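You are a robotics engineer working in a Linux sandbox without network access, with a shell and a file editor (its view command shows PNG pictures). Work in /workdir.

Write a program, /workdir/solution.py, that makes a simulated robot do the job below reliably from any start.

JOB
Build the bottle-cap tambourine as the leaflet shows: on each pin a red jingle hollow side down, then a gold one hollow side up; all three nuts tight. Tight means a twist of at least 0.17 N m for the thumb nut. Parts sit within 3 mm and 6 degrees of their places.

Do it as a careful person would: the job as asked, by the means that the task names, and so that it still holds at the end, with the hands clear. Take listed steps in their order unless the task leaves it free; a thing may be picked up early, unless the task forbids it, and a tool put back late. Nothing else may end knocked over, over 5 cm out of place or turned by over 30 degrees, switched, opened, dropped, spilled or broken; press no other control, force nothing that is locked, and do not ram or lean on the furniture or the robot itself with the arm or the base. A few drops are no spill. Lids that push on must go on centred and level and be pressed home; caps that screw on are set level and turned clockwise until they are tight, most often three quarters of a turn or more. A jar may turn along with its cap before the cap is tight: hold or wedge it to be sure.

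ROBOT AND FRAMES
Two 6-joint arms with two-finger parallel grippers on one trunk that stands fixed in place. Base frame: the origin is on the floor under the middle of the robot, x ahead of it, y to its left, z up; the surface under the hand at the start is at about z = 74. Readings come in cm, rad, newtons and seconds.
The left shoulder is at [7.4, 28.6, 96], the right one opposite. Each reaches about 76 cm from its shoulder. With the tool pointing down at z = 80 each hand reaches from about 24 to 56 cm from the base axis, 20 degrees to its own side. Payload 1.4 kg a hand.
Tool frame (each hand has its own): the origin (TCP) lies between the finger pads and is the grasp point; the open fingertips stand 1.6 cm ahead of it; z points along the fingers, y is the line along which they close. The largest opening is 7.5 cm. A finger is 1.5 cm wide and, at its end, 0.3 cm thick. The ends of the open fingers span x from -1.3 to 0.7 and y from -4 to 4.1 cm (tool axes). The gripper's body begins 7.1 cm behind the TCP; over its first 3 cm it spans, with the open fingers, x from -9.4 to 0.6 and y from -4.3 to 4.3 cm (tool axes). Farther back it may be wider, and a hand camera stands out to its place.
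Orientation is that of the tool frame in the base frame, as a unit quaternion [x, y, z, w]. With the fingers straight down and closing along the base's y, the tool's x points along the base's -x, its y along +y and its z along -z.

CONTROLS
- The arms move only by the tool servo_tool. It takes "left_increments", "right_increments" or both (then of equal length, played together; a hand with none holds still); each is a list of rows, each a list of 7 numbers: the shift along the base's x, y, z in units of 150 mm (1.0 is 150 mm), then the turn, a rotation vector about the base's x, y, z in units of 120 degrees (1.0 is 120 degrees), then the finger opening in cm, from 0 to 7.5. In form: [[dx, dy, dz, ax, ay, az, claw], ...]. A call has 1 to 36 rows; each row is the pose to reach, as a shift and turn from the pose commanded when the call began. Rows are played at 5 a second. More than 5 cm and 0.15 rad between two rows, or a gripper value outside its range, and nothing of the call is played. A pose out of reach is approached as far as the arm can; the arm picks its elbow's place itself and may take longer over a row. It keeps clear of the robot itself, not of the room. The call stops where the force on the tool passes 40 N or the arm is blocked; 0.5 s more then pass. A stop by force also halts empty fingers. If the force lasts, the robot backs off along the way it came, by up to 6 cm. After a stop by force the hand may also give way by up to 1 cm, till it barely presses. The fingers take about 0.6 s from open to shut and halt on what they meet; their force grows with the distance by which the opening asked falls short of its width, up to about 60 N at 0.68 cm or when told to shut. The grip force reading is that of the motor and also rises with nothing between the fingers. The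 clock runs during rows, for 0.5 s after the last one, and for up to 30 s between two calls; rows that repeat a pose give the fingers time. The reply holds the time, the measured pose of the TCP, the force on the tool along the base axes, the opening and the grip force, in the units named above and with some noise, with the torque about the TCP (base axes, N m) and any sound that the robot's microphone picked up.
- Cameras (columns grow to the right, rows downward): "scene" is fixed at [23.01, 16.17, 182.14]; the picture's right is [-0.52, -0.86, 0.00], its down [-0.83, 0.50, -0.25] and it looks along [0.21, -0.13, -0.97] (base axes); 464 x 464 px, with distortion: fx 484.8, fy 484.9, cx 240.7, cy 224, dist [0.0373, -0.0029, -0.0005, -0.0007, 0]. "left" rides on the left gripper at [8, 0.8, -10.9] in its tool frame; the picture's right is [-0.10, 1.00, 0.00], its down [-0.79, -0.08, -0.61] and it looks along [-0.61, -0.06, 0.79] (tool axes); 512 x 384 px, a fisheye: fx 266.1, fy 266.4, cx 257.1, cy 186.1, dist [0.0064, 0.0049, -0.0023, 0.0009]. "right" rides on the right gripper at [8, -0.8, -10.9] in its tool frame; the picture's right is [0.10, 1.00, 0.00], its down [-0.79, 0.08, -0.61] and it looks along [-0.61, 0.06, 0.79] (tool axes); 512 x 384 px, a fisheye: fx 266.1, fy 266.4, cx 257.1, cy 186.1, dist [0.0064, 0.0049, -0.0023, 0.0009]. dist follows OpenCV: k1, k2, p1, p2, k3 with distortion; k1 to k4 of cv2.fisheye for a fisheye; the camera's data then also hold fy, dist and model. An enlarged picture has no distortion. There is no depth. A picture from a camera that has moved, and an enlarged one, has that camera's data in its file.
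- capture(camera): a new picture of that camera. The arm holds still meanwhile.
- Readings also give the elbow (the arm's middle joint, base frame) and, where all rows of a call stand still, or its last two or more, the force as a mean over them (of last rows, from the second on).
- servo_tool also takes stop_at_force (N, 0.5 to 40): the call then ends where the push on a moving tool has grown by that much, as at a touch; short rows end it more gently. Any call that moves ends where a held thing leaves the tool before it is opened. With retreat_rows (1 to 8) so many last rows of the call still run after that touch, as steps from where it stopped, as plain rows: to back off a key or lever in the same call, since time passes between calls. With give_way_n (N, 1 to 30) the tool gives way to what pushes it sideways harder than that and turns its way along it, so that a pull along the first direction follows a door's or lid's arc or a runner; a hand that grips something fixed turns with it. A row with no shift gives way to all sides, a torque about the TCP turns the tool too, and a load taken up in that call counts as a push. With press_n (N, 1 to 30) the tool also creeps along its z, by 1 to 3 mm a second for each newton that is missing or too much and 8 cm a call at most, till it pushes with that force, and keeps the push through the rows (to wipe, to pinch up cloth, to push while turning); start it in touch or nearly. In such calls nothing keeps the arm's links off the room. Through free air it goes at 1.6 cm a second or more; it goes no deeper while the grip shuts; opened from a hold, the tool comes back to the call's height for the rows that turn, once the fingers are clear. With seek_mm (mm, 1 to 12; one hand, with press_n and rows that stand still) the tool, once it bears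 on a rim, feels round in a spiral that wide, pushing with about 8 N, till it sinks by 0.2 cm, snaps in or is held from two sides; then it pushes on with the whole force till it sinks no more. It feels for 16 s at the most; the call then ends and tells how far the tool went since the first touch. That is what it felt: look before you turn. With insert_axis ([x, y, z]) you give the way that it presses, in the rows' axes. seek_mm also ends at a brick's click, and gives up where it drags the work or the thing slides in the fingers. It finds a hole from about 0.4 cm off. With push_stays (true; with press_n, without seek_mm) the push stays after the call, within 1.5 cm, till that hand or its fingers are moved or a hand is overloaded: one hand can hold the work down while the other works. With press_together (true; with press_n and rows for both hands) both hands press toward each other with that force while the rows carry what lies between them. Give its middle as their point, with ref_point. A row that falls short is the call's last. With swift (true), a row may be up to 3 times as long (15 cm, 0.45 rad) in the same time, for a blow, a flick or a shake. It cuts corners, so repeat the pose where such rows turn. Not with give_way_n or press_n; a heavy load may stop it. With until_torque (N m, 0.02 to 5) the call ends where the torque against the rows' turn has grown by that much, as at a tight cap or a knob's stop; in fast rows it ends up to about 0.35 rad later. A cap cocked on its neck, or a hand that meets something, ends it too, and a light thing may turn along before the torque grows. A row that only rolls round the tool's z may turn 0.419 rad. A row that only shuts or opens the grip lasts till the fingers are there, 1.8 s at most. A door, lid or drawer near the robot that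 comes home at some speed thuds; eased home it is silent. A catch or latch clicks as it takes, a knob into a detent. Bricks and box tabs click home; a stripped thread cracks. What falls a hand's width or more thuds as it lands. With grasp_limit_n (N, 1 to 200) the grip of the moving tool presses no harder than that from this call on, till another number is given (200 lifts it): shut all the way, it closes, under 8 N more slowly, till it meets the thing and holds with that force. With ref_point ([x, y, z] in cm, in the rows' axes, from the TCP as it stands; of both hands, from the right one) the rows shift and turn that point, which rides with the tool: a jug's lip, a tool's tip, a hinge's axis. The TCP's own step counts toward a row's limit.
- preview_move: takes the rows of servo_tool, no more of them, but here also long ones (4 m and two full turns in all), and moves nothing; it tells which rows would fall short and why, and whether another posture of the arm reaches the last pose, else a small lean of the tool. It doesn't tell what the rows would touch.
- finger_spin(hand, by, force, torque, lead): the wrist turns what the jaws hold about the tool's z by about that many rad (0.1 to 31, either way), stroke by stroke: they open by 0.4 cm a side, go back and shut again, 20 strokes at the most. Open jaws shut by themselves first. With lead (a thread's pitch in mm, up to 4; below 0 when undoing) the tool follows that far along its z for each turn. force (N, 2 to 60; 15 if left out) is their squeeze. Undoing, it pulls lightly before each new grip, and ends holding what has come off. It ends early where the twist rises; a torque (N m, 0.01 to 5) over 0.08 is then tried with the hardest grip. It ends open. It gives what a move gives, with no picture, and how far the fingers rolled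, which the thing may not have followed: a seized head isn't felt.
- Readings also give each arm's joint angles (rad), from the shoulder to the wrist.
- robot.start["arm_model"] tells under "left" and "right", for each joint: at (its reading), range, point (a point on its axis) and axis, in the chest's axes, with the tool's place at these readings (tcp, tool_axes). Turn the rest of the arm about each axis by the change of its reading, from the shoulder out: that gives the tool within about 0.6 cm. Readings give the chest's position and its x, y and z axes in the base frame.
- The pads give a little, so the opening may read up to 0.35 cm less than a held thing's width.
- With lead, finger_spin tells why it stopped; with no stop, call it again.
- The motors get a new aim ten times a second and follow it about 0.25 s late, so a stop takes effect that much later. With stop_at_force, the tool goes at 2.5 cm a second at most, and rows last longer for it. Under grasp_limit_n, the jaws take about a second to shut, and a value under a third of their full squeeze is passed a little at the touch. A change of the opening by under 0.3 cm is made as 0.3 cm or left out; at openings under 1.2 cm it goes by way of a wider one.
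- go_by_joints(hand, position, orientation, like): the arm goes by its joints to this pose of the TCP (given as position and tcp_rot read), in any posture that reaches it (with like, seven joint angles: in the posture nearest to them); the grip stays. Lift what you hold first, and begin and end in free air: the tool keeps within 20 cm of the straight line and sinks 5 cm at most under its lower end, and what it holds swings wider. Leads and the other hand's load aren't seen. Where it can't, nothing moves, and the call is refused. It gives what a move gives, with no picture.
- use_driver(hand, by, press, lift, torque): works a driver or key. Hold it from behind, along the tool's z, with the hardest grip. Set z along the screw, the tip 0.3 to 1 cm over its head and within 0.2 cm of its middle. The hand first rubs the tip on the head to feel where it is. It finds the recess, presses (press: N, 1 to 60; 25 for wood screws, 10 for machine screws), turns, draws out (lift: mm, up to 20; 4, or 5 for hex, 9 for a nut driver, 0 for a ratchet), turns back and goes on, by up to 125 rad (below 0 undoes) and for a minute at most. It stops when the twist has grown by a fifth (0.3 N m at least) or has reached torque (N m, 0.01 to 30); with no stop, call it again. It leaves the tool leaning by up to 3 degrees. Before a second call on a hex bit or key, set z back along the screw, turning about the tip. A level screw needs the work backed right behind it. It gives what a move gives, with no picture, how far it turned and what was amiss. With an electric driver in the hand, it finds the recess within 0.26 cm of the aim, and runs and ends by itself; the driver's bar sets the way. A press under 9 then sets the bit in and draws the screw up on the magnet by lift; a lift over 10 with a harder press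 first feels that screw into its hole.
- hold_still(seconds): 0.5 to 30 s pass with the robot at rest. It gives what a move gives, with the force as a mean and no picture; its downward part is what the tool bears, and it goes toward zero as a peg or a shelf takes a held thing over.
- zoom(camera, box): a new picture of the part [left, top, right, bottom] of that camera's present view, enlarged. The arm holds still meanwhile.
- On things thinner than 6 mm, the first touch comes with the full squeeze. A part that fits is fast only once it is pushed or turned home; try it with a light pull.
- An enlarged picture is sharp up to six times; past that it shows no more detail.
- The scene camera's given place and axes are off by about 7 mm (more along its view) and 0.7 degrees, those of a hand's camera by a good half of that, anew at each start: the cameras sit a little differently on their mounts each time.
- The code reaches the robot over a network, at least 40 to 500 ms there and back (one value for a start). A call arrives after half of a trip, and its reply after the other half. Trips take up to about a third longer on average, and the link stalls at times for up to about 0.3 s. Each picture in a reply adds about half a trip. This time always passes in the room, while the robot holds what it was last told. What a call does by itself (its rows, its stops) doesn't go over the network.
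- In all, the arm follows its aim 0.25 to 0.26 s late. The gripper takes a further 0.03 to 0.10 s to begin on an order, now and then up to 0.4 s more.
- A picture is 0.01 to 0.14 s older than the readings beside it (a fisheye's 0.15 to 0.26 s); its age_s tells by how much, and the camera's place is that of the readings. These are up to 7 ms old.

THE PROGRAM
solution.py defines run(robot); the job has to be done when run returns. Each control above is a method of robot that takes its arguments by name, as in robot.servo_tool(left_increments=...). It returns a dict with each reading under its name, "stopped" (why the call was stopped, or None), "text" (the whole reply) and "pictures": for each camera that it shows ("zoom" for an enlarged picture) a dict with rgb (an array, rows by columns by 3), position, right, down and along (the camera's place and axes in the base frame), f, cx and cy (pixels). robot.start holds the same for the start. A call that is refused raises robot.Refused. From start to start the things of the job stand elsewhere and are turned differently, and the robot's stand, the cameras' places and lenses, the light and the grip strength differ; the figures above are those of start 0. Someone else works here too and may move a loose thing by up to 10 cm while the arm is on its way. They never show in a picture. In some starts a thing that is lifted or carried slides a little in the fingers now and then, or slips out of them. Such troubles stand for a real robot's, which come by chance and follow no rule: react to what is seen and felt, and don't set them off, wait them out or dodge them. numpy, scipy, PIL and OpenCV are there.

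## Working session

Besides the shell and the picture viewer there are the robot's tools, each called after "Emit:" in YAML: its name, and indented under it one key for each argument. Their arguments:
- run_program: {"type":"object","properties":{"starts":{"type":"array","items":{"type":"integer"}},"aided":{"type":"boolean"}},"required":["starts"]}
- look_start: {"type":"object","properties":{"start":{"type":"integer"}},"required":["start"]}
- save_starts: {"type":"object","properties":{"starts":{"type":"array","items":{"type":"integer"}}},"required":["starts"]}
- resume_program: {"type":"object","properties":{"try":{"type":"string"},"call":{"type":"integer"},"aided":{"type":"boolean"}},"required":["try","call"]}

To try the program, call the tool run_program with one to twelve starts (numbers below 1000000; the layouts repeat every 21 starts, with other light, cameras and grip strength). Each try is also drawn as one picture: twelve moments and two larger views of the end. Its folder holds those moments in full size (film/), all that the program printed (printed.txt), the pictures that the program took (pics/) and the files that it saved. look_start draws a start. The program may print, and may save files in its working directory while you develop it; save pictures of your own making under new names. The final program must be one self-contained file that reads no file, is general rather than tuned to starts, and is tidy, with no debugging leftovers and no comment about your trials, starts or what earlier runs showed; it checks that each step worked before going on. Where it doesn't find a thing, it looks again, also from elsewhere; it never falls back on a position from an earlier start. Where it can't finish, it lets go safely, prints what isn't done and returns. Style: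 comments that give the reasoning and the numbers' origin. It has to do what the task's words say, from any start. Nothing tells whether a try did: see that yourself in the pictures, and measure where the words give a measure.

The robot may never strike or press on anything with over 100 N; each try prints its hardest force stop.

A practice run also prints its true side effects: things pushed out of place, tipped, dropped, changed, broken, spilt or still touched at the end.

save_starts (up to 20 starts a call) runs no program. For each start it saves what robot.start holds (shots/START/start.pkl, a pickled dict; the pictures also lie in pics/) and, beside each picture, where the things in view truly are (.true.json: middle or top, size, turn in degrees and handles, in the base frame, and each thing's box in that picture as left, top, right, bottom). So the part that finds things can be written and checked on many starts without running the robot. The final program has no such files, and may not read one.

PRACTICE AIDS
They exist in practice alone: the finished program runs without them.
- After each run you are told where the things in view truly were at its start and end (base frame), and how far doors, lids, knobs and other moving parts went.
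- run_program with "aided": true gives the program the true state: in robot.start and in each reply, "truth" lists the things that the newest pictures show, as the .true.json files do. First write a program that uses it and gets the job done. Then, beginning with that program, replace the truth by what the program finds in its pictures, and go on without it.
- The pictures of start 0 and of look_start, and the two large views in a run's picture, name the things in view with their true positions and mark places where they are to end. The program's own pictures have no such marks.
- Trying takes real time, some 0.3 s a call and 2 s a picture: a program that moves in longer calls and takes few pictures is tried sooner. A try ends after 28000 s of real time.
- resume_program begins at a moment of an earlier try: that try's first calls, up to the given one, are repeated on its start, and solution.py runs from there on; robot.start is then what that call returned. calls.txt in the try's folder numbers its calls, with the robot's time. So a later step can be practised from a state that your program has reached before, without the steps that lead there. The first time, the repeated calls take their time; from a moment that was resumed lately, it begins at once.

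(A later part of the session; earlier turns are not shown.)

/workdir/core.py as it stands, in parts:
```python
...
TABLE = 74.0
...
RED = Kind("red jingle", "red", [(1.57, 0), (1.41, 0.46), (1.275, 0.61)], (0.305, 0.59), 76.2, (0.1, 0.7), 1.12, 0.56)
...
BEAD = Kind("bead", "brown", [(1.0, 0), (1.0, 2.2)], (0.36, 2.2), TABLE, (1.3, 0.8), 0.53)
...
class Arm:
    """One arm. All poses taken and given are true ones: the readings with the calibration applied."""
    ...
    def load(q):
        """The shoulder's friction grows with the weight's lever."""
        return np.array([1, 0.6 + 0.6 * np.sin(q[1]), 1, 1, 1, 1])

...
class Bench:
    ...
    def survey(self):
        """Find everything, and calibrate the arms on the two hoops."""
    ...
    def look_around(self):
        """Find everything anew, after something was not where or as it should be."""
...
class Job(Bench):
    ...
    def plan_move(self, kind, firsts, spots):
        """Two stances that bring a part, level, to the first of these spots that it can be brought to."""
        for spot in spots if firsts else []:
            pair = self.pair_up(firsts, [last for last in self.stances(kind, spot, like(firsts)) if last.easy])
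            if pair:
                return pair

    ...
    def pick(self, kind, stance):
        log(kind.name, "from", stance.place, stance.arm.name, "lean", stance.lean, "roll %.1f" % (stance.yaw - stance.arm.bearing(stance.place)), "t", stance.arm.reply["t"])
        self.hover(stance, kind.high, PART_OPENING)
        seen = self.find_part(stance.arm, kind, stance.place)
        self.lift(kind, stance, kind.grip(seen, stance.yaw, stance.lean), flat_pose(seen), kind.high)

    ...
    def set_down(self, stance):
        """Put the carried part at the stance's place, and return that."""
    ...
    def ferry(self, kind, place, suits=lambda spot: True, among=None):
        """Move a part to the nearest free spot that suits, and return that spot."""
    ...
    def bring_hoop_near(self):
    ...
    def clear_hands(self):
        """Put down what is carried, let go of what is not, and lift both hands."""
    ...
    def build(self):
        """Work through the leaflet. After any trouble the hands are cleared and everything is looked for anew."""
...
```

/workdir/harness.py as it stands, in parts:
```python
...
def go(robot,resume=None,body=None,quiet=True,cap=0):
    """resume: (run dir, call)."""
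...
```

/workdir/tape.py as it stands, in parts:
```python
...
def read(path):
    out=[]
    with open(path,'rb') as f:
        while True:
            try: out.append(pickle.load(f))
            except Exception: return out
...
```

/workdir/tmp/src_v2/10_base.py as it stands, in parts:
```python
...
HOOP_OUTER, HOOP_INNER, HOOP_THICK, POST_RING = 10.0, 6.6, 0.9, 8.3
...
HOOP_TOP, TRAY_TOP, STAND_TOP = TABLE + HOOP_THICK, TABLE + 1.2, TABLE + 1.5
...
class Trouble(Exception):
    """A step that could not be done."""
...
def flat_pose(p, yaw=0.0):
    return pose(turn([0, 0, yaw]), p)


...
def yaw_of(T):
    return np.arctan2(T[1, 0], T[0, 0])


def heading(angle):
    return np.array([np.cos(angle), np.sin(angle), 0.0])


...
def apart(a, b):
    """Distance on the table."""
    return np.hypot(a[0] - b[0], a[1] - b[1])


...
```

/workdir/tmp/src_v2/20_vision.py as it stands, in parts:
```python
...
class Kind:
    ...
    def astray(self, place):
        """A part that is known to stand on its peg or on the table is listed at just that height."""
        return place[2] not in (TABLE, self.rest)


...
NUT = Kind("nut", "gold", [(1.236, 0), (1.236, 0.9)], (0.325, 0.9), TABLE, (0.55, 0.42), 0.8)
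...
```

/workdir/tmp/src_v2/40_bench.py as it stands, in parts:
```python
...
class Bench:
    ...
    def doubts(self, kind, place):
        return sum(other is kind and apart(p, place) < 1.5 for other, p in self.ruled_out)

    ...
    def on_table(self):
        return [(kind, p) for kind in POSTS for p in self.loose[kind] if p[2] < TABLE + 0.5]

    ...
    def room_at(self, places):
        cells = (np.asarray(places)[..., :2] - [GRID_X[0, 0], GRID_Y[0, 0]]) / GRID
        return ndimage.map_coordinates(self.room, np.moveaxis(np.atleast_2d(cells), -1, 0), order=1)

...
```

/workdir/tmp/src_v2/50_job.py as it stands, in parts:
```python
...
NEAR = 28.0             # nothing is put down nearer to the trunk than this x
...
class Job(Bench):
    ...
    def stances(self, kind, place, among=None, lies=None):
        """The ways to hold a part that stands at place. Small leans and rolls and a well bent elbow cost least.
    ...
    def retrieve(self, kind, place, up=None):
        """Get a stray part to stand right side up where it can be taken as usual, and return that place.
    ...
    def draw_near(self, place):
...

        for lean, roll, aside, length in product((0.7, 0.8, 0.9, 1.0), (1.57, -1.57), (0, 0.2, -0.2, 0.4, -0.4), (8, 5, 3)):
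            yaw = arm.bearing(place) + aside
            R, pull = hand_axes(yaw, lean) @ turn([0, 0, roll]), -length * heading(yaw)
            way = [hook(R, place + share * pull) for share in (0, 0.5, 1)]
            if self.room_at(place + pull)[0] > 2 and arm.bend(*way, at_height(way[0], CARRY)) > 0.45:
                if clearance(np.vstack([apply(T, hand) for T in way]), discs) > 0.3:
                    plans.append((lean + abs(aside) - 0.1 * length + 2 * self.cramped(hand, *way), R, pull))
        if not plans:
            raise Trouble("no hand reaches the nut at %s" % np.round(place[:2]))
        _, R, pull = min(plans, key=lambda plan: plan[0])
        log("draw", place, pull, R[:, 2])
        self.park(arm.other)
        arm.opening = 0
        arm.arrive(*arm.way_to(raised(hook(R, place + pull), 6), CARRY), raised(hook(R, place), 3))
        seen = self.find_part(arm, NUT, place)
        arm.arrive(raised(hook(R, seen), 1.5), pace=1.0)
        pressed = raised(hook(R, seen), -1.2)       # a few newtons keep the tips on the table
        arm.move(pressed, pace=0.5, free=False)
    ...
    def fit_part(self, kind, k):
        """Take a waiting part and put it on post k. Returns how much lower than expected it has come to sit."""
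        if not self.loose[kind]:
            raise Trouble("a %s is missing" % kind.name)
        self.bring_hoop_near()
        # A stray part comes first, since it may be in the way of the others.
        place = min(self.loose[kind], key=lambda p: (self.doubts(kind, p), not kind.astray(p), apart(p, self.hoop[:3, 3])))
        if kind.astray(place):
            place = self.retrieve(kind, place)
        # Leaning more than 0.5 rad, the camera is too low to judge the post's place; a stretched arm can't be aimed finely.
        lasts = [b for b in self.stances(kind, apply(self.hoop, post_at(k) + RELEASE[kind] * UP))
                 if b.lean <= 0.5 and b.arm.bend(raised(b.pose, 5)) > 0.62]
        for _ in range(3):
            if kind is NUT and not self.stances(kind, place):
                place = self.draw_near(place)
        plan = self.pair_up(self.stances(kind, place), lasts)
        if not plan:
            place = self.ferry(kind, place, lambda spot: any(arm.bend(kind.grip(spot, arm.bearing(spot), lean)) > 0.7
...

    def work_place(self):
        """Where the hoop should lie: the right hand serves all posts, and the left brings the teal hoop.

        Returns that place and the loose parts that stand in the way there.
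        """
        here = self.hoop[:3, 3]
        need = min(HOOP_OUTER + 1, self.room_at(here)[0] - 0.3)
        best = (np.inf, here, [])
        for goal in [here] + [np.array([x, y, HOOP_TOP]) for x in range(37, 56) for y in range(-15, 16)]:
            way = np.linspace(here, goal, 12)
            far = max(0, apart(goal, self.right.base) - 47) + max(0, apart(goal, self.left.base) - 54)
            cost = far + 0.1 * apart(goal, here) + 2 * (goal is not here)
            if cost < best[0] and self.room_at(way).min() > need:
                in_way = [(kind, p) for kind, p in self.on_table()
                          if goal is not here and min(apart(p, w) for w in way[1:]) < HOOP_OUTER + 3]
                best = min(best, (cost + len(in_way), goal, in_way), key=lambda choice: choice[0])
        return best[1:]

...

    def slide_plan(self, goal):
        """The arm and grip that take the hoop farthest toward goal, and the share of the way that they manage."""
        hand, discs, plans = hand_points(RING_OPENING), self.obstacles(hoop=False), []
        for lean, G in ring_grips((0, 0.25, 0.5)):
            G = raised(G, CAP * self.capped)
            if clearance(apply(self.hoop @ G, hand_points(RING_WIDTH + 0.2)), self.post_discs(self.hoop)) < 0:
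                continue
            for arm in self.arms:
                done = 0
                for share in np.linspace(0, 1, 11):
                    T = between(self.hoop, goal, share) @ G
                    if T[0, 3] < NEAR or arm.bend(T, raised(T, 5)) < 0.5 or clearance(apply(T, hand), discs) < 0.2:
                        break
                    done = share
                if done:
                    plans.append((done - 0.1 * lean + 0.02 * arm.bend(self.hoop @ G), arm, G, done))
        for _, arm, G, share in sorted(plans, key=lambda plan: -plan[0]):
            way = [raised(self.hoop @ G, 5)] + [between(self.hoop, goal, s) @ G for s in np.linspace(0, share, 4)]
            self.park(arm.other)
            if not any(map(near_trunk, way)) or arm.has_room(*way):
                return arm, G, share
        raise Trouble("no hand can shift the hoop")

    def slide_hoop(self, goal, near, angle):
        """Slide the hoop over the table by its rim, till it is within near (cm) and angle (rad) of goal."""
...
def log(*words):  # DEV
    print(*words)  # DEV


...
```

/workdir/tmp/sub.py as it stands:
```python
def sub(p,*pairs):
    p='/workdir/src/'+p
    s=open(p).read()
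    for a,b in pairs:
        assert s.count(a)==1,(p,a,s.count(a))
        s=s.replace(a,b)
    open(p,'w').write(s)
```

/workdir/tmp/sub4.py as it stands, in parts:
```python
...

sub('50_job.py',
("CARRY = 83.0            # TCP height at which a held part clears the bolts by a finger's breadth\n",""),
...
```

```bash
cd /workdir; cat src/38_room.py; sed -n 1,140p src/20_vision.py
```

```text
# ---------------------------------------------------------------- room for the hand

CARRY = 83.0        # TCP height at which a held part clears the bolts by a finger's breadth


@cache
def hand_points(opening):
    """Points on the hand's outside (tool frame). The fingers are plates that flare away from the camera."""
    points = [[x, y, -7.1] for x in np.linspace(-9.4, 0.6, 8) for y in np.linspace(-4.3, 4.3, 7)]
    points += [[x, y, z] for x, z in ((8, -10.7), (9.6, -12.4)) for y in (-2, 0, 2)]
    for z in np.linspace(FINGERTIP, -5, 10):
        far, thick = (np.interp(z, [-5, -4, -2.5, 0, FINGERTIP], values)
                      for values in ([-9.4, -7, -4.8, -2.7, -1.3], [2.2, 1.8, 1.3, 0.7, 0.3]))
        for x in np.arange(0.7, far - 0.1, -0.5):
            points += [[x, side * (opening / 2 + y), z] for side in (1, -1) for y in (0, thick / 2, thick)]
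    return np.array(points)


WRIST = np.array([[*(6.5 * heading(a))[:2], z] for z in (-18, -26) for a in np.arange(8) * np.pi / 4])


def overhang(T):
    """How far the back of the fingers, the body or the camera hangs below the TCP."""
    points = hand_points(0)
    return -(points[points[:, 2] < -2] @ T[2, :3]).min()


def carry_height(T):
    return CARRY + max(0, overhang(T) - FINGERTIP)


def off_table(T):
    return at_height(T, max(T[2, 3], TABLE + 0.8 + overhang(T)))


def near_trunk(T):
    """Whether a hand at T comes so far back that the arm may meet the robot itself."""
    return apply(T, hand_points(0))[:, 0].min() < 22


def folded(arm, T):
    """Whether the wrist is so near the shoulder (each about 7 cm in radius) that the hand may touch the robot."""
    return apart(apply(T, [0, 0, -26]), arm.base) < 16


def ring_discs(centre, top):
    """Obstacles are upright discs: x, y, radius, height of the top."""
    return [[*(centre + POST_RING * heading(a))[:2], 1.7, top] for a in np.arange(0, 2 * np.pi, 0.15)]


def clearance(points, discs, axis=None):
    """The least distance of any point (with axis=1, of each) from any disc, sideways or upward."""
    discs = np.reshape(discs, (-1, 4))
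    sideways = np.linalg.norm(points[:, None, :2] - discs[:, :2], axis=2) - discs[:, 2]
    return np.maximum(sideways, points[:, 2:] - discs[:, 3]).min(axis, initial=np.inf)

# ---------------------------------------------------------------- pictures

def ramp(x, low, high):
    return np.clip((x - low) / (high - low), 0, 1)


def sample(image, uv):
    """Values at pixel positions (any shape, last axis u, v); NaN outside the picture."""
    uv = np.asarray(uv, np.float32)
    flat = np.atleast_3d(uv) if uv.ndim == 3 else uv.reshape(1, -1, 2)
    values = cv2.remap(image, flat[..., 0], flat[..., 1], cv2.INTER_LINEAR,
                       borderMode=cv2.BORDER_CONSTANT, borderValue=(np.nan,) * 4)
    return values.reshape(uv.shape[:-1] + image.shape[2:])


class View:
    """A hand camera's picture, with the joint angles it was taken at."""

    def __init__(self, arm, picture):
        self.arm, self.q, self.rgb = arm, arm.q.copy(), picture["rgb"]
        self.focal = np.array([picture["f"], picture.get("fy", picture["f"])])
        self.middle = np.array([picture["cx"], picture["cy"]])
        self.fisheye = np.array(picture["dist"][:4]) if picture.get("model") == "fisheye" else None
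        self.layers = {}

    @property
    def pose(self):
        return self.arm.pose_at(self.q) @ self.arm.mount

    def bend(self, angle):
        return angle * (1 + np.polyval(np.r_[self.fisheye[::-1], 0], angle * angle))

    def pixels(self, points):
        """Pixels of points given in the camera's frame."""
        xy, z = points[..., :2], points[..., 2:]
        if self.fisheye is None:
            return xy / np.maximum(z, 1e-3) * self.focal + self.middle
        r = np.linalg.norm(xy, axis=-1, keepdims=True) + 1e-9
        return xy / r * self.bend(np.minimum(np.arctan2(r, z), 1.6)) * self.focal + self.middle

    def project(self, points):
        return self.pixels(apply(inverse(self.pose), points))

    def rays(self, uv):
        """Directions, in the camera's frame, of pixels."""
        xy = (np.asarray(uv, float) - self.middle) / self.focal
        r = np.linalg.norm(xy, axis=-1, keepdims=True) + 1e-9
        if self.fisheye is None:
            angle = np.arctan(r)
        else:
            angles = np.linspace(0, 1.6, 200)
            angle = np.interp(r, self.bend(angles), angles)
        return np.concatenate([xy / r * np.sin(angle), np.cos(angle)], -1)

    def on_level(self, uv, z):
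        """Where pixels lie on the level plane at height z."""
        T = self.pose
        rays = self.rays(uv) @ T[:3, :3].T
        return T[:3, 3] + rays * (z - T[2, 3]) / np.minimum(rays[..., 2:], -0.05)

    def layer(self, name):
        """Colour layers; the table is (1, 1, 1), which takes out the camera's cast and gain."""
        if name not in self.layers:
            self.layers[name] = LAYERS[name](self.layer, self).astype(np.float32)
        return self.layers[name]


# warm is (R - B) / sum and rosy (R - G) / sum. Pale wood lies near (0.12, 0.05), brass and gold at
# (0.33, 0.10), the beads at (0.20, 0.13), the red jingles at (0.45, 0.45) and teal at (-0.2, -0.2).
LAYERS = {
    "colour": lambda get, view: view.rgb / view.arm.grey,
    "light": lambda get, view: get("colour").mean(2),
    "bright": lambda get, view: 1.5 * np.log(get("light") + 0.05),
    "contrast": lambda get, view: get("colour") @ np.array([[1, 0.7, 0.12], [0, -0.7, 0.12], [-1, 0, 0.12]]),
    "warm": lambda get, view: get("colour") @ [1, 0, -1] / (3 * get("light") + 0.15),
    "rosy": lambda get, view: get("colour") @ [1, -1, 0] / (3 * get("light") + 0.15),
    "hue": lambda get, view: get("rosy") / np.maximum(get("warm"), 0.03),
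    "plain": lambda get, view: ramp(np.hypot(get("warm"), get("rosy")), 0.08, 0.025),
    "table": lambda get, view: ramp(np.hypot(get("warm"), get("rosy")), 0.045, 0.025) * ramp(get("light"), 0.3, 0.4),
    "wood": lambda get, view: ramp(get("warm"), 0.02, 0.08) * ramp(get("rosy"), 0.2, 0.14),
    "teal": lambda get, view: ramp(get("rosy"), -0.04, -0.12) * ramp(get("warm") - get("rosy"), -0.14, -0.08),
    "not teal": lambda get, view: 1 - get("teal"),
    "red": lambda get, view: ramp(get("rosy"), 0.12, 0.25) * ramp(get("hue"), 0.7, 0.85),
    "gold": lambda get, view: ramp(get("warm") - 1.2 * get("rosy"), 0.07, 0.16),
    "brown": lambda get, view: ramp(get("rosy"), 0.025, 0.08) * ramp(get("hue"), 0.42, 0.56) * ramp(get("rosy"), 0.3, 0.22),
}


def table_grey(views):
    """The commonest near-grey colour where the views look at the middle of the work area."""
    x, y = np.meshgrid(np.arange(38, 62.0), np.arange(-40, 40.0))
    points = np.stack([x, y, np.full_like(x, TABLE)], -1)
    rgb = np.vstack([sample(v.rgb.astype(np.float32), v.project(points)).reshape(-1, 3) for v in views])
    rgb = rgb[np.nan_to_num(rgb.mean(1)) > 80]
    tint = rgb @ np.array([[1, 1], [0, -1], [-1, 0]]) / rgb.sum(1, keepdims=True)
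    counts = np.histogram2d(*tint.T, bins=41, range=[[-0.082, 0.082]] * 2)[0]
    peak = np.unravel_index(ndimage.gaussian_filter(counts, 1).argmax(), counts.shape)
    return np.median(rgb[np.abs(tint - (np.array(peak) - 20) * 0.004).max(1) < 0.012], axis=0)


# ---------------------------------------------------------------- shapes
# A shape maps the camera's place, in the thing's own frame, to sets of edge points:
# (points, tangents, outward directions, the layer that falls off going outward).

def circle(radius, z, count):
    angles = (np.arange(count) + 0.5) * 2 * np.pi / count
    out = np.c_[np.cos(angles), np.sin(angles), np.zeros(count)]
    return out * radius + z * UP, np.cross(UP, out), out


def ring_edges(eye, colour):
    """Outline of a hoop whose top is at z = 0, and the brink above each side that the camera sees."""
    edges = []
    for radius, sign in ((HOOP_OUTER, 1), (HOOP_INNER, -1)):
        top, along, out = circle(radius, 0, 140)
        facing = sign * ((eye - top) * out).sum(1) / np.linalg.norm(eye - top, axis=1)
        edges.append((top - np.outer(facing > 0, UP * HOOP_THICK), along, sign * out, colour))
        edges.append((top[facing > 0.2], along[facing > 0.2], sign * out[facing > 0.2], "bright"))
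    return edges


def rod_edges(eye, feet, radius, low, high, colour):
    """Both flanks of upright rods."""
    axis = np.array([foot + z * UP for foot in feet for z in np.arange(low, high, 0.15)]).reshape(-1, 3)
    toward = (eye - axis) * [1, 1, 0]
    level = np.maximum(np.linalg.norm(toward, axis=1, keepdims=True), radius * 1.01)
    toward, sine = toward / level, radius / level
    flanks = [sine * toward + s * np.sqrt(1 - sine ** 2) * np.cross(UP, toward) for s in (1, -1)]
    return [(axis + radius * out, np.tile(UP, (len(axis), 1)), out, colour) for out in flanks]


def turned_edges(eye, profile, colour, at=np.zeros(3), count=72):
    """Outline of a convex body of revolution: in each direction, the circle that stands out farthest."""
    eye = eye - at
    sight = -eye / np.linalg.norm(eye)
    across = np.cross(sight, [0.01, 0.02, 1])
    across /= np.linalg.norm(across)
    ways = circle(1, 0, count)[2][:, :2] @ np.array([across, np.cross(sight, across)])
    rims = np.vstack([circle(r, z, 180)[0] for r, z in profile])
```

```bash
cd /workdir; sed -n 225,250p runs/039_start158/calls.txt | tr '\n' ';'; echo; ls runs/039_start158/pics | grep png | awk -F_ '{print $1"_"$2}' | tr '\n' ' ' | cut -c1-1800; echo; cat tmp/fp.py; grep -n go_by runs/039_start150/calls.txt; wc -l runs/039_start150/calls.txt
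```

```text
225 456.8 s servo_tool;226 458.4 s servo_tool;227 459.7 s servo_tool;228 465.0 s servo_tool;229 465.1 s zoom;230 465.2 s zoom;231 467.7 s servo_tool;232 467.8 s zoom;233 471.3 s servo_tool;234 472.5 s servo_tool;235 473.5 s servo_tool;236 475.2 s servo_tool;237 475.3 s zoom;238 481.7 s servo_tool;239 485.4 s servo_tool;240 485.5 s zoom;241 488.3 s servo_tool;242 491.1 s servo_tool;243 493.2 s servo_tool;244 494.2 s servo_tool;245 495.1 s servo_tool;246 495.9 s go_by_joints;247 496.7 s go_by_joints;248 500.3 s servo_tool;249 500.4 s capture;250 503.4 s servo_tool;
000_left.png 000_right.png 000_scene.png 004_left.png 006_left.png 009_left.png 011_left.png 014_left.png 016_left.png 019_zoom.png 021_zoom.png 024_zoom.png 026_zoom.png 030_right.png 033_right.png 035_right.png 038_right.png 040_right.png 043_right.png 046_zoom.png 048_zoom.png 051_zoom.png 053_zoom.png 058_left.png 068_left.png 072_zoom.png 080_zoom.png 081_zoom.png 084_zoom.png 090_zoom.png 093_zoom.png 101_zoom.png 102_zoom.png 107_zoom.png 113_zoom.png 116_zoom.png 123_zoom.png 124_zoom.png 127_zoom.png 133_zoom.png 135_zoom.png 142_zoom.png 143_zoom.png 150_zoom.png 155_zoom.png 157_zoom.png 159_zoom.png 164_zoom.png 167_zoom.png 174_zoom.png 175_zoom.png 178_zoom.png 183_zoom.png 186_zoom.png 193_zoom.png 194_zoom.png 198_zoom.png 203_zoom.png 205_zoom.png 213_zoom.png 214_zoom.png 216_zoom.png 222_zoom.png 224_zoom.png 231_zoom.png 232_zoom.png 235_zoom.png 240_zoom.png 243_zoom.png 249_zoom.png 250_zoom.png 252_zoom.png 258_zoom.png 260_zoom.png 267_zoom.png 268_zoom.png 271_zoom.png 276_zoom.png 279_zoom.png 289_left.png 291_left.png 293_left.png 295_left.png 297_left.png 299_left.png 303_right.png 305_right.png 307_right.png 309_right.png 311_right.png 313_right.png 315_zoom.png 317_zoom.png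 320_zoom.png 322_zoom.png 325_zoom.png 332_zoom.png 333_zoom.png 334_zoom.png 339_zoom.png 342_zoom.png 349_zoom.png 350_zoom.png 352_zoom.png 357_zoom.png 361_zoom.png 374_zoom.png 381_zoom.png 382_zoom.png 385_zoom.png 390_zoom.png 393_left.png 395_left.png 401_left.png 404_left.png 406_left.png 409_left.png 414_left.png 416_left.png 420_left.png 423_right.png 432_right.png 434_zoom.png 440_zoom.png 441_zoom.png 443_zoom.png 448_zoom.png 452_zoom.png 456_zoom.png 463_zoom.png 471_zoom.png 478_zoom.png 485_zoom.png 492_zoom.png 500_zoom.png 507_zoom.png 514_zoom.png 521

"""fp.py size cols run:name,name ... : montage of saved pictures of a run."""
import sys,glob,cv2,numpy as np
size,cols=int(sys.argv[1]),int(sys.argv[2]); ims=[]
for a in sys.argv[3:]:
    r,cs=a.split(':'); d=sorted(glob.glob('/workdir/runs/*_start'+r))[-1]
    fs=sorted(glob.glob(d+'/pics/*.png'),key=lambda f:int(f.split('/')[-1].split('_')[0]))
    for c in cs.split(','):
        f=fs[int(c)] if c[0]=='-' else glob.glob(d+'/pics/%03d_*.png'%int(c))[0]
        im=cv2.imread(f); s=size/max(im.shape[:2]); im=cv2.resize(im,None,fx=s,fy=s,interpolation=cv2.INTER_AREA)
        cv2.putText(im,r+':'+f.split('/')[-1][:-4],(3,14),0,0.5,(0,255,0),1); ims.append(im)
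h=max(i.shape[0] for i in ims); M=np.zeros((h*((len(ims)+cols-1)//cols),size*cols,3),np.uint8)
for k,i in enumerate(ims): M[k//cols*h:k//cols*h+i.shape[0],k%cols*size:k%cols*size+i.shape[1]]=i
cv2.imwrite('/workdir/tmp/m.png',M)
339:339 743.5 s go_by_joints
340:340 744.3 s go_by_joints
566:566 1194.8 s go_by_joints
567:567 1195.7 s go_by_joints
1325 runs/039_start150/calls.txt
```

View /workdir/runs/039_start150/film.png

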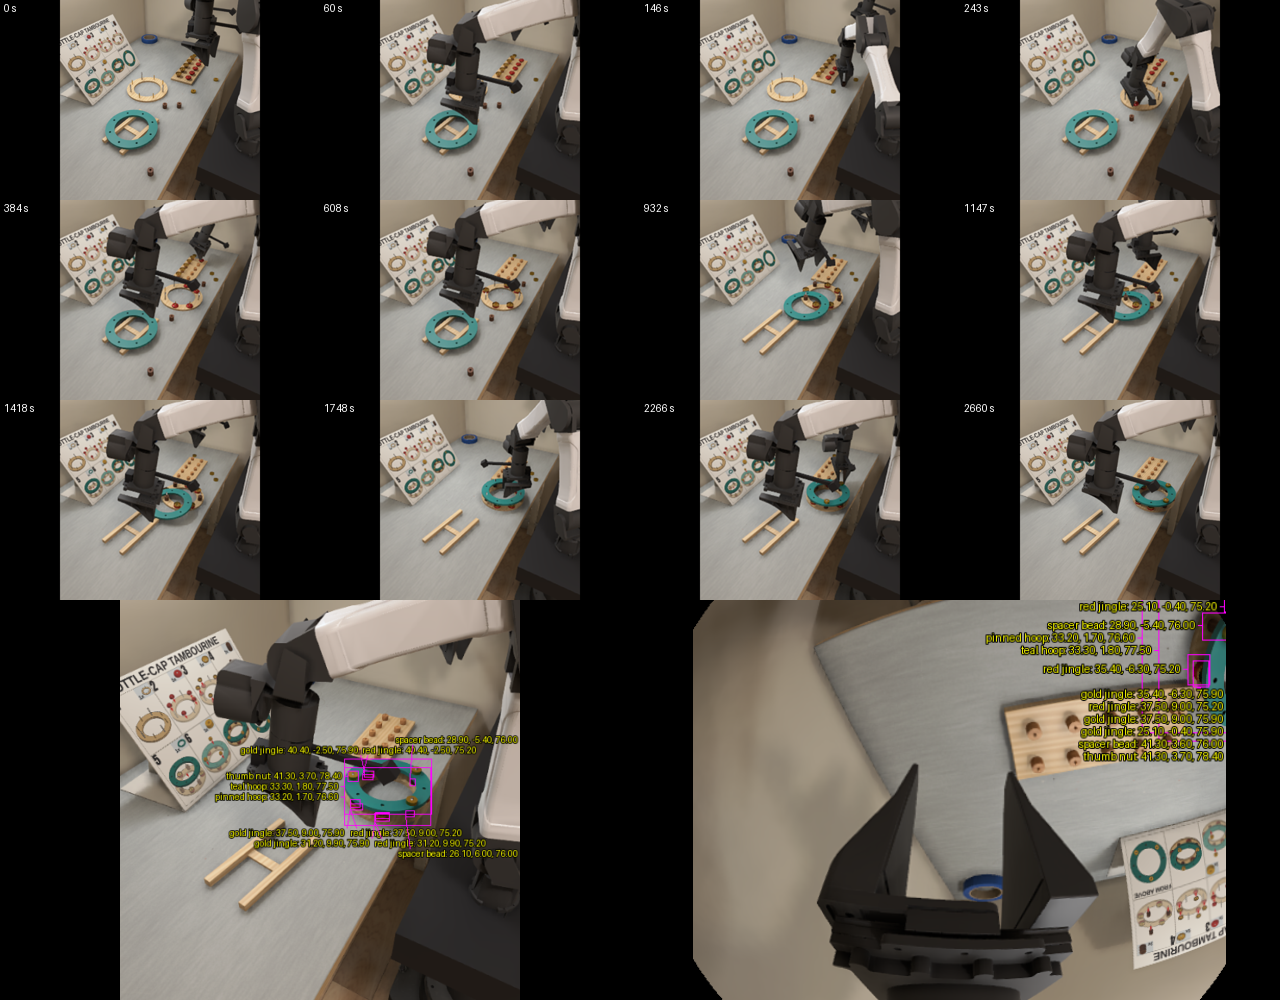

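```bash
cd /workdir; ./py tmp/fp.py 400 3 158:260,271,276,279,289,325; cat runs/039_start158/pics/279_zoom.json | head -c 700; echo; cat runs/039_start158/pics/276_zoom.json | head -c 700
```

```text
{"position": [28.7, 37.09, 87.78], "right": [-0.1823, 0.9822, 0.0457], "down": [0.5293, 0.0589, 0.8464], "along": [0.8286, 0.1785, -0.5306], "f": 880.4, "cx": 260.1, "cy": 455.5, "age_s": 0.181}
{"position": [44.28, -10.51, 87.8], "right": [-0.5741, 0.8188, -0.009], "down": [0.443, 0.3199, 0.8375], "along": [0.6886, 0.4767, -0.5463], "f": 884.1, "cx": 236.8, "cy": 445.4, "age_s": 0.197}
```

View /workdir/tmp/m.png

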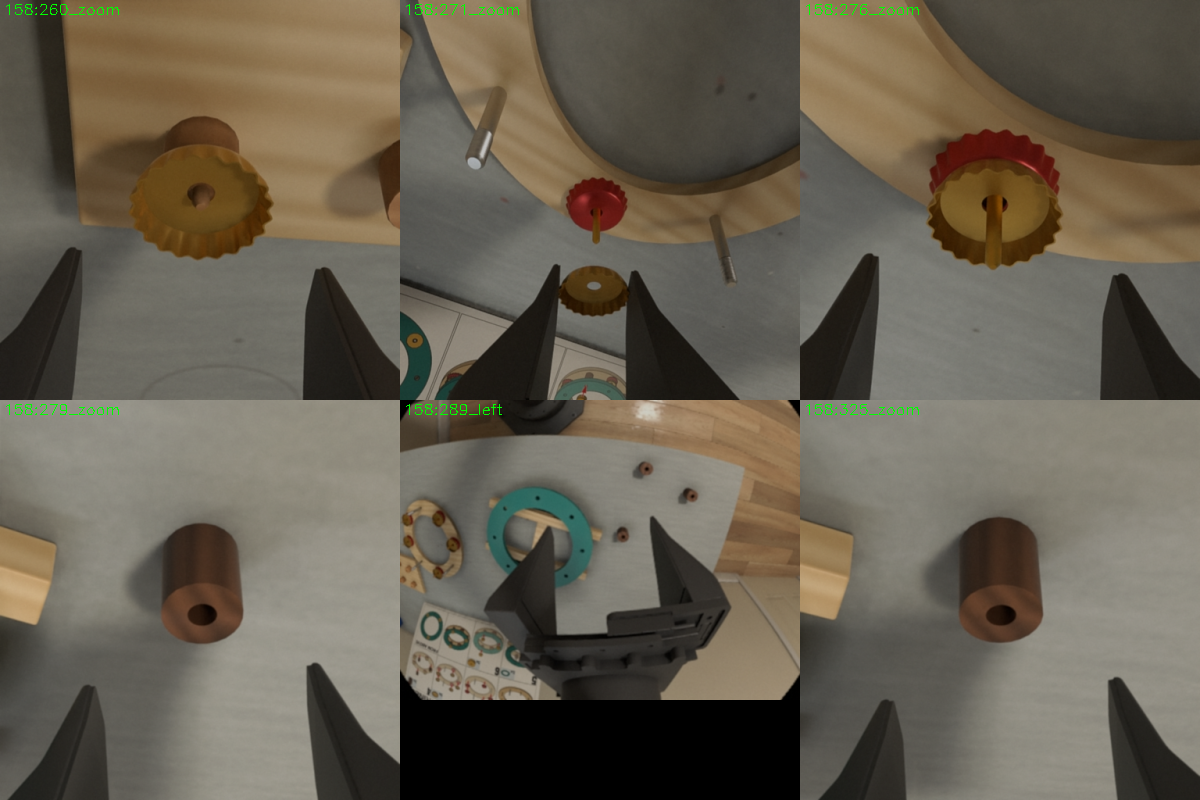

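```bash
cd /workdir/tmp; cat > e.py <<'EOF'
from sub import sub
sub('38_room.py',
('''def clearance(points, discs, axis=None):''',
'''def off_wall(place, centre):
    """How far a place is from the nearer wall, outer or inner, of a hoop with this centre."""
    return abs(apart(place, centre) - POST_RING) - (HOOP_OUTER - POST_RING)


def clearance(points, discs, axis=None):'''))
sub('50_job.py',
('''        if not plans:
            raise Trouble("no hand reaches the nut at %s" % np.round(place[:2]))''',
'''        if not plans:
            self.ruled_out.append((NUT, place))
            raise Trouble("no hand reaches the nut at %s" % np.round(place[:2]))'''),
('''        if kind.astray(place):
            place = self.retrieve(kind, place)
        # Leaning''',
'''        if self.doubts(kind, place) or not self.stances(kind, place):
            self.make_room(kind, place)
        if kind.astray(place):
            place = self.retrieve(kind, place)
        # Leaning'''),
('''    def work_place(self):
        """Where the hoop should lie: the right hand serves all posts, and the left brings the teal hoop.

        Returns that place and the loose parts that stand in the way there.
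        """
        here = self.hoop[:3, 3]
        need = min(HOOP_OUTER + 1, self.room_at(here)[0] - 0.3)
        best = (np.inf, here, [])
        for goal in [here] + [np.array([x, y, HOOP_TOP]) for x in range(37, 56) for y in range(-15, 16)]:
            way = np.linspace(here, goal, 12)
            far = max(0, apart(goal, self.right.base) - 47) + max(0, apart(goal, self.left.base) - 54)
            cost = far + 0.1 * apart(goal, here) + 2 * (goal is not here)
            if cost < best[0] and self.room_at(way).min() > need:
''',
'''    def too_far(self, centre):
        """By how much a hoop there is too far for the right hand to serve all posts and the left to bring the teal hoop."""
        return max(0, apart(centre, self.right.base) - 47) + max(0, apart(centre, self.left.base) - 54)

    def passable(self, way):
        """Whether the hoop's centre can go this way without its rim meeting anything that stays."""
        return self.room_at(way).min() > min(HOOP_OUTER + 1, self.room_at(way[0])[0] - 0.3)

    def work_place(self):
        """Where the hoop should lie, and the loose parts that stand in the way there."""
        here = self.hoop[:3, 3]
        best = (np.inf, here, [])
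        for goal in [here] + [np.array([x, y, HOOP_TOP]) for x in range(37, 56) for y in range(-15, 16)]:
            way = np.linspace(here, goal, 12)
            cost = self.too_far(goal) + 0.1 * apart(goal, here) + 2 * (goal is not here)
            if cost < best[0] and self.passable(way):
'''),
('''    def slide_plan(self, goal):''',
'''    def make_room(self, kind, place):
        """Slide the hoop off a part that lies too near its wall. The fingers' flare takes 5 cm beside the capped hoop."""
        here = self.hoop[:3, 3]

        def merit(goal):
            return min(off_wall(place, goal), 5) - 0.2 * self.too_far(goal) - 0.05 * apart(goal, here)

        def clear(way):
            return way[-1, 0] > min(36, here[0]) and self.passable(way) and all(
                off_wall(p, w) > min(2.5, off_wall(p, here) - 0.2) for _, p in self.on_table() for w in way)

        goals = [here + length * heading(k * np.pi / 8) for length in (2, 3.5, 5, 7) for k in range(16)]
        goal = max((goal for goal in goals if clear(np.linspace(here, goal, 8))), key=merit, default=here)
        log("room for", kind.name, place, "off wall %.1f -> %.1f" % (off_wall(place, here), off_wall(place, goal)), goal)
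        if off_wall(place, here) > 0 and merit(goal) > merit(here) + 1:       # not for one that lies on the hoop
            self.ruled_out.append((kind, place))        # if this fails, the other parts have their turn first
            self.slide_hoop(flat_pose(goal, yaw_of(self.hoop)), 1.0, np.pi)
            self.ruled_out.pop()

    def slide_plan(self, goal):'''))
EOF
python3 e.py; cd ..; ./build.sh; sed -n '/^class Kind/,/^def /p' src/20_vision.py; grep -n "^RED\|^GOLD\|^BEAD\|^NUT" -A2 src/20_vision.py; ls runs/038_start212/*.pkl runs/038_start213/*.pkl; tail -5 runs/038_start212/log.txt
```

```text
class Kind:
    """A small part: the circles (radius, height) of its outline and of its hole, and the height at which it waits.

    pads is the height at which it is taken, and how far the fingertips reach below that.
    steady is a tilt from which it falls upright: 0.2 to 0.4 rad less than that at which it balances on its rim.
    mouth is the height at which a post enters its hole.
    """

    def __init__(self, name, colour, profile, hole, rest, pads, steady, mouth=0.0):
        self.name, self.colour, self.profile, self.hole = name, colour, profile, hole
        self.rest, self.pads, self.steady, self.mouth = rest, pads, steady, mouth
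        self.radius, self.high = np.max(profile, axis=0)
        self.middle = self.high / 2 * UP
        self.rims = np.vstack([circle(r, z, 12)[0] for r, z in profile])
        self.jingle = rest > TABLE
        self.rough = 0.17 if self.jingle else 0.07      # teeth and corners stand out of the outline

    def edges(self, eye):
        edges = turned_edges(eye, self.profile, self.colour) + hole_edges(*self.hole, self.colour if self.jingle else None)
        return edges if self.jingle else edges + rod_edges(eye, [np.zeros(3)], self.radius, 0.15, self.high, self.colour)

    def pinched_edges(self, eye):
        """Without the flanks: they sink into the pads, which would make the part seem smaller, and so farther."""
        aside = np.cross(UP, eye) / np.linalg.norm(eye[:2])
        points, along, out, layer = turned_edges(eye, self.profile, self.colour)[0]
        shown = np.abs(out @ aside) < 0.8
        return [(points[shown], along[shown], out[shown], layer), self.edges(eye)[1]]

    def tumbled_edges(self, eye):
        """From any side. A jingle's hole, 0.6 cm off the plane of its teeth, tells which side is hollow."""
        if self.jingle:
            hole = hole_edges(*self.hole, "any", count=18) if abs(eye[2]) > 0.45 * np.linalg.norm(eye) else []
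            return turned_edges(eye, self.profile, self.colour, count=36) + hole
        # A cylinder's rim is part of the outline where just one of the two faces that meet there is in view.
        edges = rod_edges(eye, [np.zeros(3)], self.radius, 0.15, self.high, self.colour)
        for z, end in ((0, -UP), (self.high, UP)):
            rim, along, out = circle(self.radius, z, 48)
            facing = (eye - z * UP) @ end / np.linalg.norm(eye)
            shown = (((eye - rim) * out).sum(1) > 0) != (facing > 0)
            edges.append((rim[shown], along[shown], out[shown] + end, self.colour))
            if facing > 0.5:
                edges += hole_edges(self.hole[0], z, count=12)
        return edges

    def grip(self, place, yaw, lean):
        """The hand's pose with its pads on a part that stands at place."""
        R = hand_axes(yaw, lean)
        corner = 0.5 * max(0, np.sin(lean)) * (place[2] < HOOP_TOP)     # on the table, only the lower corner gets down
        below = min(self.pads[1], place[2] + self.pads[0] + 0.15 - TABLE)
        return pose(R, place + self.pads[0] * UP - R @ [corner, 0, FINGERTIP - below])

    def astray(self, place):
        """A part that is known to stand on its peg or on the table is listed at just that height."""
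        return place[2] not in (TABLE, self.rest)


RED = Kind("red jingle", "red", [(1.57, 0), (1.41, 0.46), (1.275, 0.61)], (0.305, 0.59), 76.2, (0.1, 0.7), 1.12, 0.56)
GOLD = Kind("gold jingle", "gold", [(1.275, 0), (1.41, 0.15), (1.57, 0.61)], (0.305, 0.03), 76.7, (0.5, 0.65), 1.55)
BEAD = Kind("bead", "brown", [(1.0, 0), (1.0, 2.2)], (0.36, 2.2), TABLE, (1.3, 0.8), 0.53)
NUT = Kind("nut", "gold", [(1.236, 0), (1.236, 0.9)], (0.325, 0.9), TABLE, (0.55, 0.42), 0.8)


def spot_parts(view, kind, z):
401:RED = Kind("red jingle", "red", [(1.57, 0), (1.41, 0.46), (1.275, 0.61)], (0.305, 0.59), 76.2, (0.1, 0.7), 1.12, 0.56)
402:GOLD = Kind("gold jingle", "gold", [(1.275, 0), (1.41, 0.15), (1.57, 0.61)], (0.305, 0.03), 76.7, (0.5, 0.65), 1.55)
403:BEAD = Kind("bead", "brown", [(1.0, 0), (1.0, 2.2)], (0.36, 2.2), TABLE, (1.3, 0.8), 0.53)
404:NUT = Kind("nut", "gold", [(1.236, 0), (1.236, 0.9)], (0.325, 0.9), TABLE, (0.55, 0.42), 0.8)
405-
406-
runs/038_start212/ck_133.pkl
runs/038_start212/ck_151.pkl
runs/038_start212/ck_153.pkl
runs/038_start212/ck_243.pkl
runs/038_start212/ck_261.pkl
runs/038_start212/ck_287.pkl
runs/038_start212/ck_354.pkl
runs/038_start212/ck_371.pkl
runs/038_start212/ck_start.pkl
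runs/038_start212/tape.pkl
runs/038_start213/ck_164.pkl
runs/038_start213/ck_168.pkl
runs/038_start213/ck_221.pkl
runs/038_start213/ck_267.pkl
runs/038_start213/ck_294.pkl
runs/038_start213/ck_340.pkl
runs/038_start213/ck_405.pkl
runs/038_start213/ck_421.pkl
runs/038_start213/ck_start.pkl
runs/038_start213/tape.pkl
[367]    bolt [-0.05  0.    0.  ] share 0.80
[367]    aimed 6.4 s [[-0.04  0.04]]
[368]    down [-0.04  0.09 -0.81] [5.1, 4.4, 2.2]
[371]    found nut 1 [-0.    0.02  0.02] share 0.81
[371] checkpoint
```

```bash
cd /workdir/tmp; cat > e.py <<'EOF'
from sub import sub
sub('50_job.py',
('''            self.make_room(kind, place)''','''            self.make_room(place)'''),
('''    def make_room(self, kind, place):''','''    def make_room(self, place):'''),
('''        here = self.hoop[:3, 3]

        def merit(goal):''','''        here, parts = self.hoop[:3, 3], [place] + [p for _, p in self.on_table()]

        def merit(goal):'''),
('''            return way[-1, 0] > min(36, here[0]) and self.passable(way) and all(
                off_wall(p, w) > min(2.5, off_wall(p, here) - 0.2) for _, p in self.on_table() for w in way)
''','''            pushes = any(off_wall(p, w) < min(2.5, off_wall(p, here) - 0.2) for p in parts for w in way)
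            return not pushes and self.passable(way) and way[-1, 0] > min(NEAR + POST_RING, here[0])
'''),
('''log("room for", kind.name, place,''','''log("room for", place,'''),
('''            self.ruled_out.append((kind, place))        # if this fails, the other parts have their turn first
            self.slide_hoop(flat_pose(goal, yaw_of(self.hoop)), 1.0, np.pi)
            self.ruled_out.pop()
''','''            self.slide_hoop(flat_pose(goal, yaw_of(self.hoop)), 1.0, np.pi)
'''))
EOF
python3 e.py; cd ..; ./build.sh
cat > tmp/room_t.py <<'EOF'
import sys; sys.path.insert(0,'/workdir')
import harness, core, glob, numpy as np
from core import *
core.log=lambda *w:None
Arm.has_room=lambda s,*p:True
Job.park=lambda s,a:None
import os
for d in sorted(glob.glob('runs/03[5678]_start*')):
    cks=sorted(glob.glob(d+'/ck_[0-9]*.pkl'),key=lambda f:int(f.split('_')[-1][:-4]))
    if not cks: continue
    try: job=harness.load(cks[-1],None)
    except Exception as e: print(d,'load',e); continue
    if not job.capped: continue
    H=job.hoop.copy(); out=[]
    for r in (11.3,5.3):
        row=''
        for k in range(12):
            job.hoop=H.copy(); p=np.r_[(H[:3,3]+r*heading(k*np.pi/6))[:2],TABLE]
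            if r>10 and job.room_at(p)[0]<1.2: row+=' ---'; continue
            job.loose[NUT]=[p]
            if job.stances(NUT,p): row+='  ok'; continue
            def slide(goal,a,b):
                job.slide_plan(goal); job.hoop=goal
            job.slide_hoop=slide
            try: job.make_room(p)
            except Trouble as t: row+=' TRB'; continue
            row+=' %s%.0f%s'%('+' if job.stances(NUT,p) else '!',apart(job.hoop[:3,3],H[:3,3]),'f' if job.too_far(job.hoop[:3,3])>2 else ' ')
        out.append(row)
    print(d[5:],H[:2,3].round(0),' |'.join(out),flush=True)
EOF
./py tmp/room_t.py; grep -h -A4 "^\[[0-9]*\] slide" runs/038_start21[23]/log.txt | grep "slide\|hoop" | head -20
```

```text
037_start208 [45. -3.]  +5  +5   ok +7   ok  ok +4f  ok +7  +5   ok +5  | +4f +4f +4f +4  +5  +5  +5  +5  +3  +2  +2  +2 
037_start209 [42.  0.]  +5   ok  ok +5   ok  ok +5f  ok  ok +5  +5  +5  | !0  +5f +4f +4f +5  +5  +5  +5  +5  +3  !0  !0 
037_start210 [44. -4.]  +5  +5   ok +7   ok  ok +4f  ok +5  --- +5   ok | +4f +4f +4f +4  +5  +5  +5  +5  !0  !0  !0  +4f
[105] slide [-3.05 -4.52] -0 left share 1.0 t 292.7
[107]    hoop [ 0.12  0.   -0.04] [0.32 0.17 0.52] share 0.80 margin 1.9
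[136] slide [-17.11  -3.24] 0 left share 1.0 t 310.0
[138]    hoop [ 0.04 -0.13  0.05] [-0.13  0.2   0.08] share 0.74 margin 1.8
[146]    hoop [ 0.02 -0.25  0.37] [-0.44  0.02 -1.53] share 0.76 margin 2.1
[294] slide [0. 0.] 63 left share 1.0 t 672.0
[296]    hoop [0.01 0.05 0.31] [-0.22 -0.02  0.14] share 0.79 margin 1.0
[304]    hoop [-0.05  0.02  0.34] [-0.31  0.13 -1.22] share 0.82 margin 1.0
```

```bash
cd /workdir; cat runs/039_start158/pics/000_left.json | head -c 200; echo
cat > solution.py <<'EOF'
import sys; sys.path.insert(0,'/workdir')
import harness, core, json, numpy as np, traceback
from core import *
def guarded(job,what,f):
    core.log('TEST',what)
    try: return f()
    except Trouble as t:
        core.log('TROUBLE',t); print('Trouble',what,str(t)[:70]); job.clear_hands(); job.look_around()
def wedge(job,kind,inside,rng):
    job.bring_hoop_near()
    c=job.hoop[:3,3]
    p=min(job.loose[kind],key=lambda p:apart(p,c))
    def fine(goal,but): 
        way=np.linspace(c,goal,8)
        return job.passable(way) and goal[0]>35 and job.too_far(goal)<2 and all(off_wall(o,w)>2.5 for _,o in job.on_table() if o is not but for w in way)
    if inside:
        plan=job.plan_move(kind,job.stances(kind,p),[np.r_[c[:2],TABLE]])
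        if not plan: core.log('no plan'); return
        job.pick(kind,plan[0]); q=job.set_down(plan[1])
        goals=[g for g in (c+(6.7-kind.radius)*heading(a) for a in rng.permutation(12)*np.pi/6) if fine(g,q)]
        goal=goals[0]
    else:
        def to(s): return c+(s-c)*[1,1,0]*(1-(9.9+kind.radius)/apart(s,c))
        q=job.ferry(kind,p,lambda s:off_wall(s,c)<9 and fine(to(s),p) and s[0]<c[0]+3); goal=to(q)
    job.slide_hoop(flat_pose(goal,yaw_of(job.hoop)),0.5,np.pi)
    job.settled=job.hoop[:3,3]
    core.log('WEDGED',kind.name,q,job.hoop[:3,3],off_wall(q,job.hoop[:3,3]))
    job.loose[kind]=[o for o in job.loose[kind] if o is not q]
    job.look_around()
def body(job):
    rng=np.random.default_rng(int(abs(job.left.read[0,3])*1000))
    job.survey()
    whole=Job.steps_left
    def only(test):
        Job.steps_left=lambda self:[x for x in whole(self) if test(self,x[0])]
        job.build()
    if rng.random()<0.7:
        guarded(job,'jingle',lambda:wedge(job,RED,rng.random()<0.4,rng))
        only(lambda s,w:'red' in w and not s.fitted[RED])
    only(lambda s,w:'bead' in w and len(s.fitted[BEAD])<2)
    guarded(job,'bead',lambda:wedge(job,BEAD,rng.random()<0.4,rng))
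    only(lambda s,w:'bead' in w or 'teal' in w)
    guarded(job,'nut outside',lambda:wedge(job,NUT,False,rng))
    only(lambda s,w:w=='a nut' and not s.fitted[NUT])
    guarded(job,'nut inside',lambda:wedge(job,NUT,True,rng))
    only(lambda s,w:w=='a nut' and len(s.fitted[NUT])<2)
def run(robot):
    ref=json.load(open('/workdir/runs/039_start158/pics/000_left.json'))['position']
    same=np.abs(np.array(robot.start['pictures']['left']['position'])-ref).max()<0.05
    harness.go(robot,body=None if same else body,cap=44)
EOF
grep -n "cap" tape.py
```

```text
{"position": [18.88, 4.99, 106.46], "right": [0.1052, 0.9944, -0.0013], "down": [0.7814, -0.0819, 0.6186], "along": [0.6151, -0.0662, -0.7856], "f": 266.1, "cx": 257.1, "cy": 186.1, "fy": 266.4, "dist
26:        s.put(('start',{},pack(s.start))); s.warned=0; s.cap=0; s.wall0=0; s.t=0
46:                if s.cap and os.fstat(s.f.fileno()).st_mtime-s.wall0>s.cap*60: raise End()
```

```bash
cd /workdir; sed -i 's/except Trouble as t:/except (Trouble,IndexError) as t:/' solution.py; grep -c IndexError solution.py
```

```text
1
```

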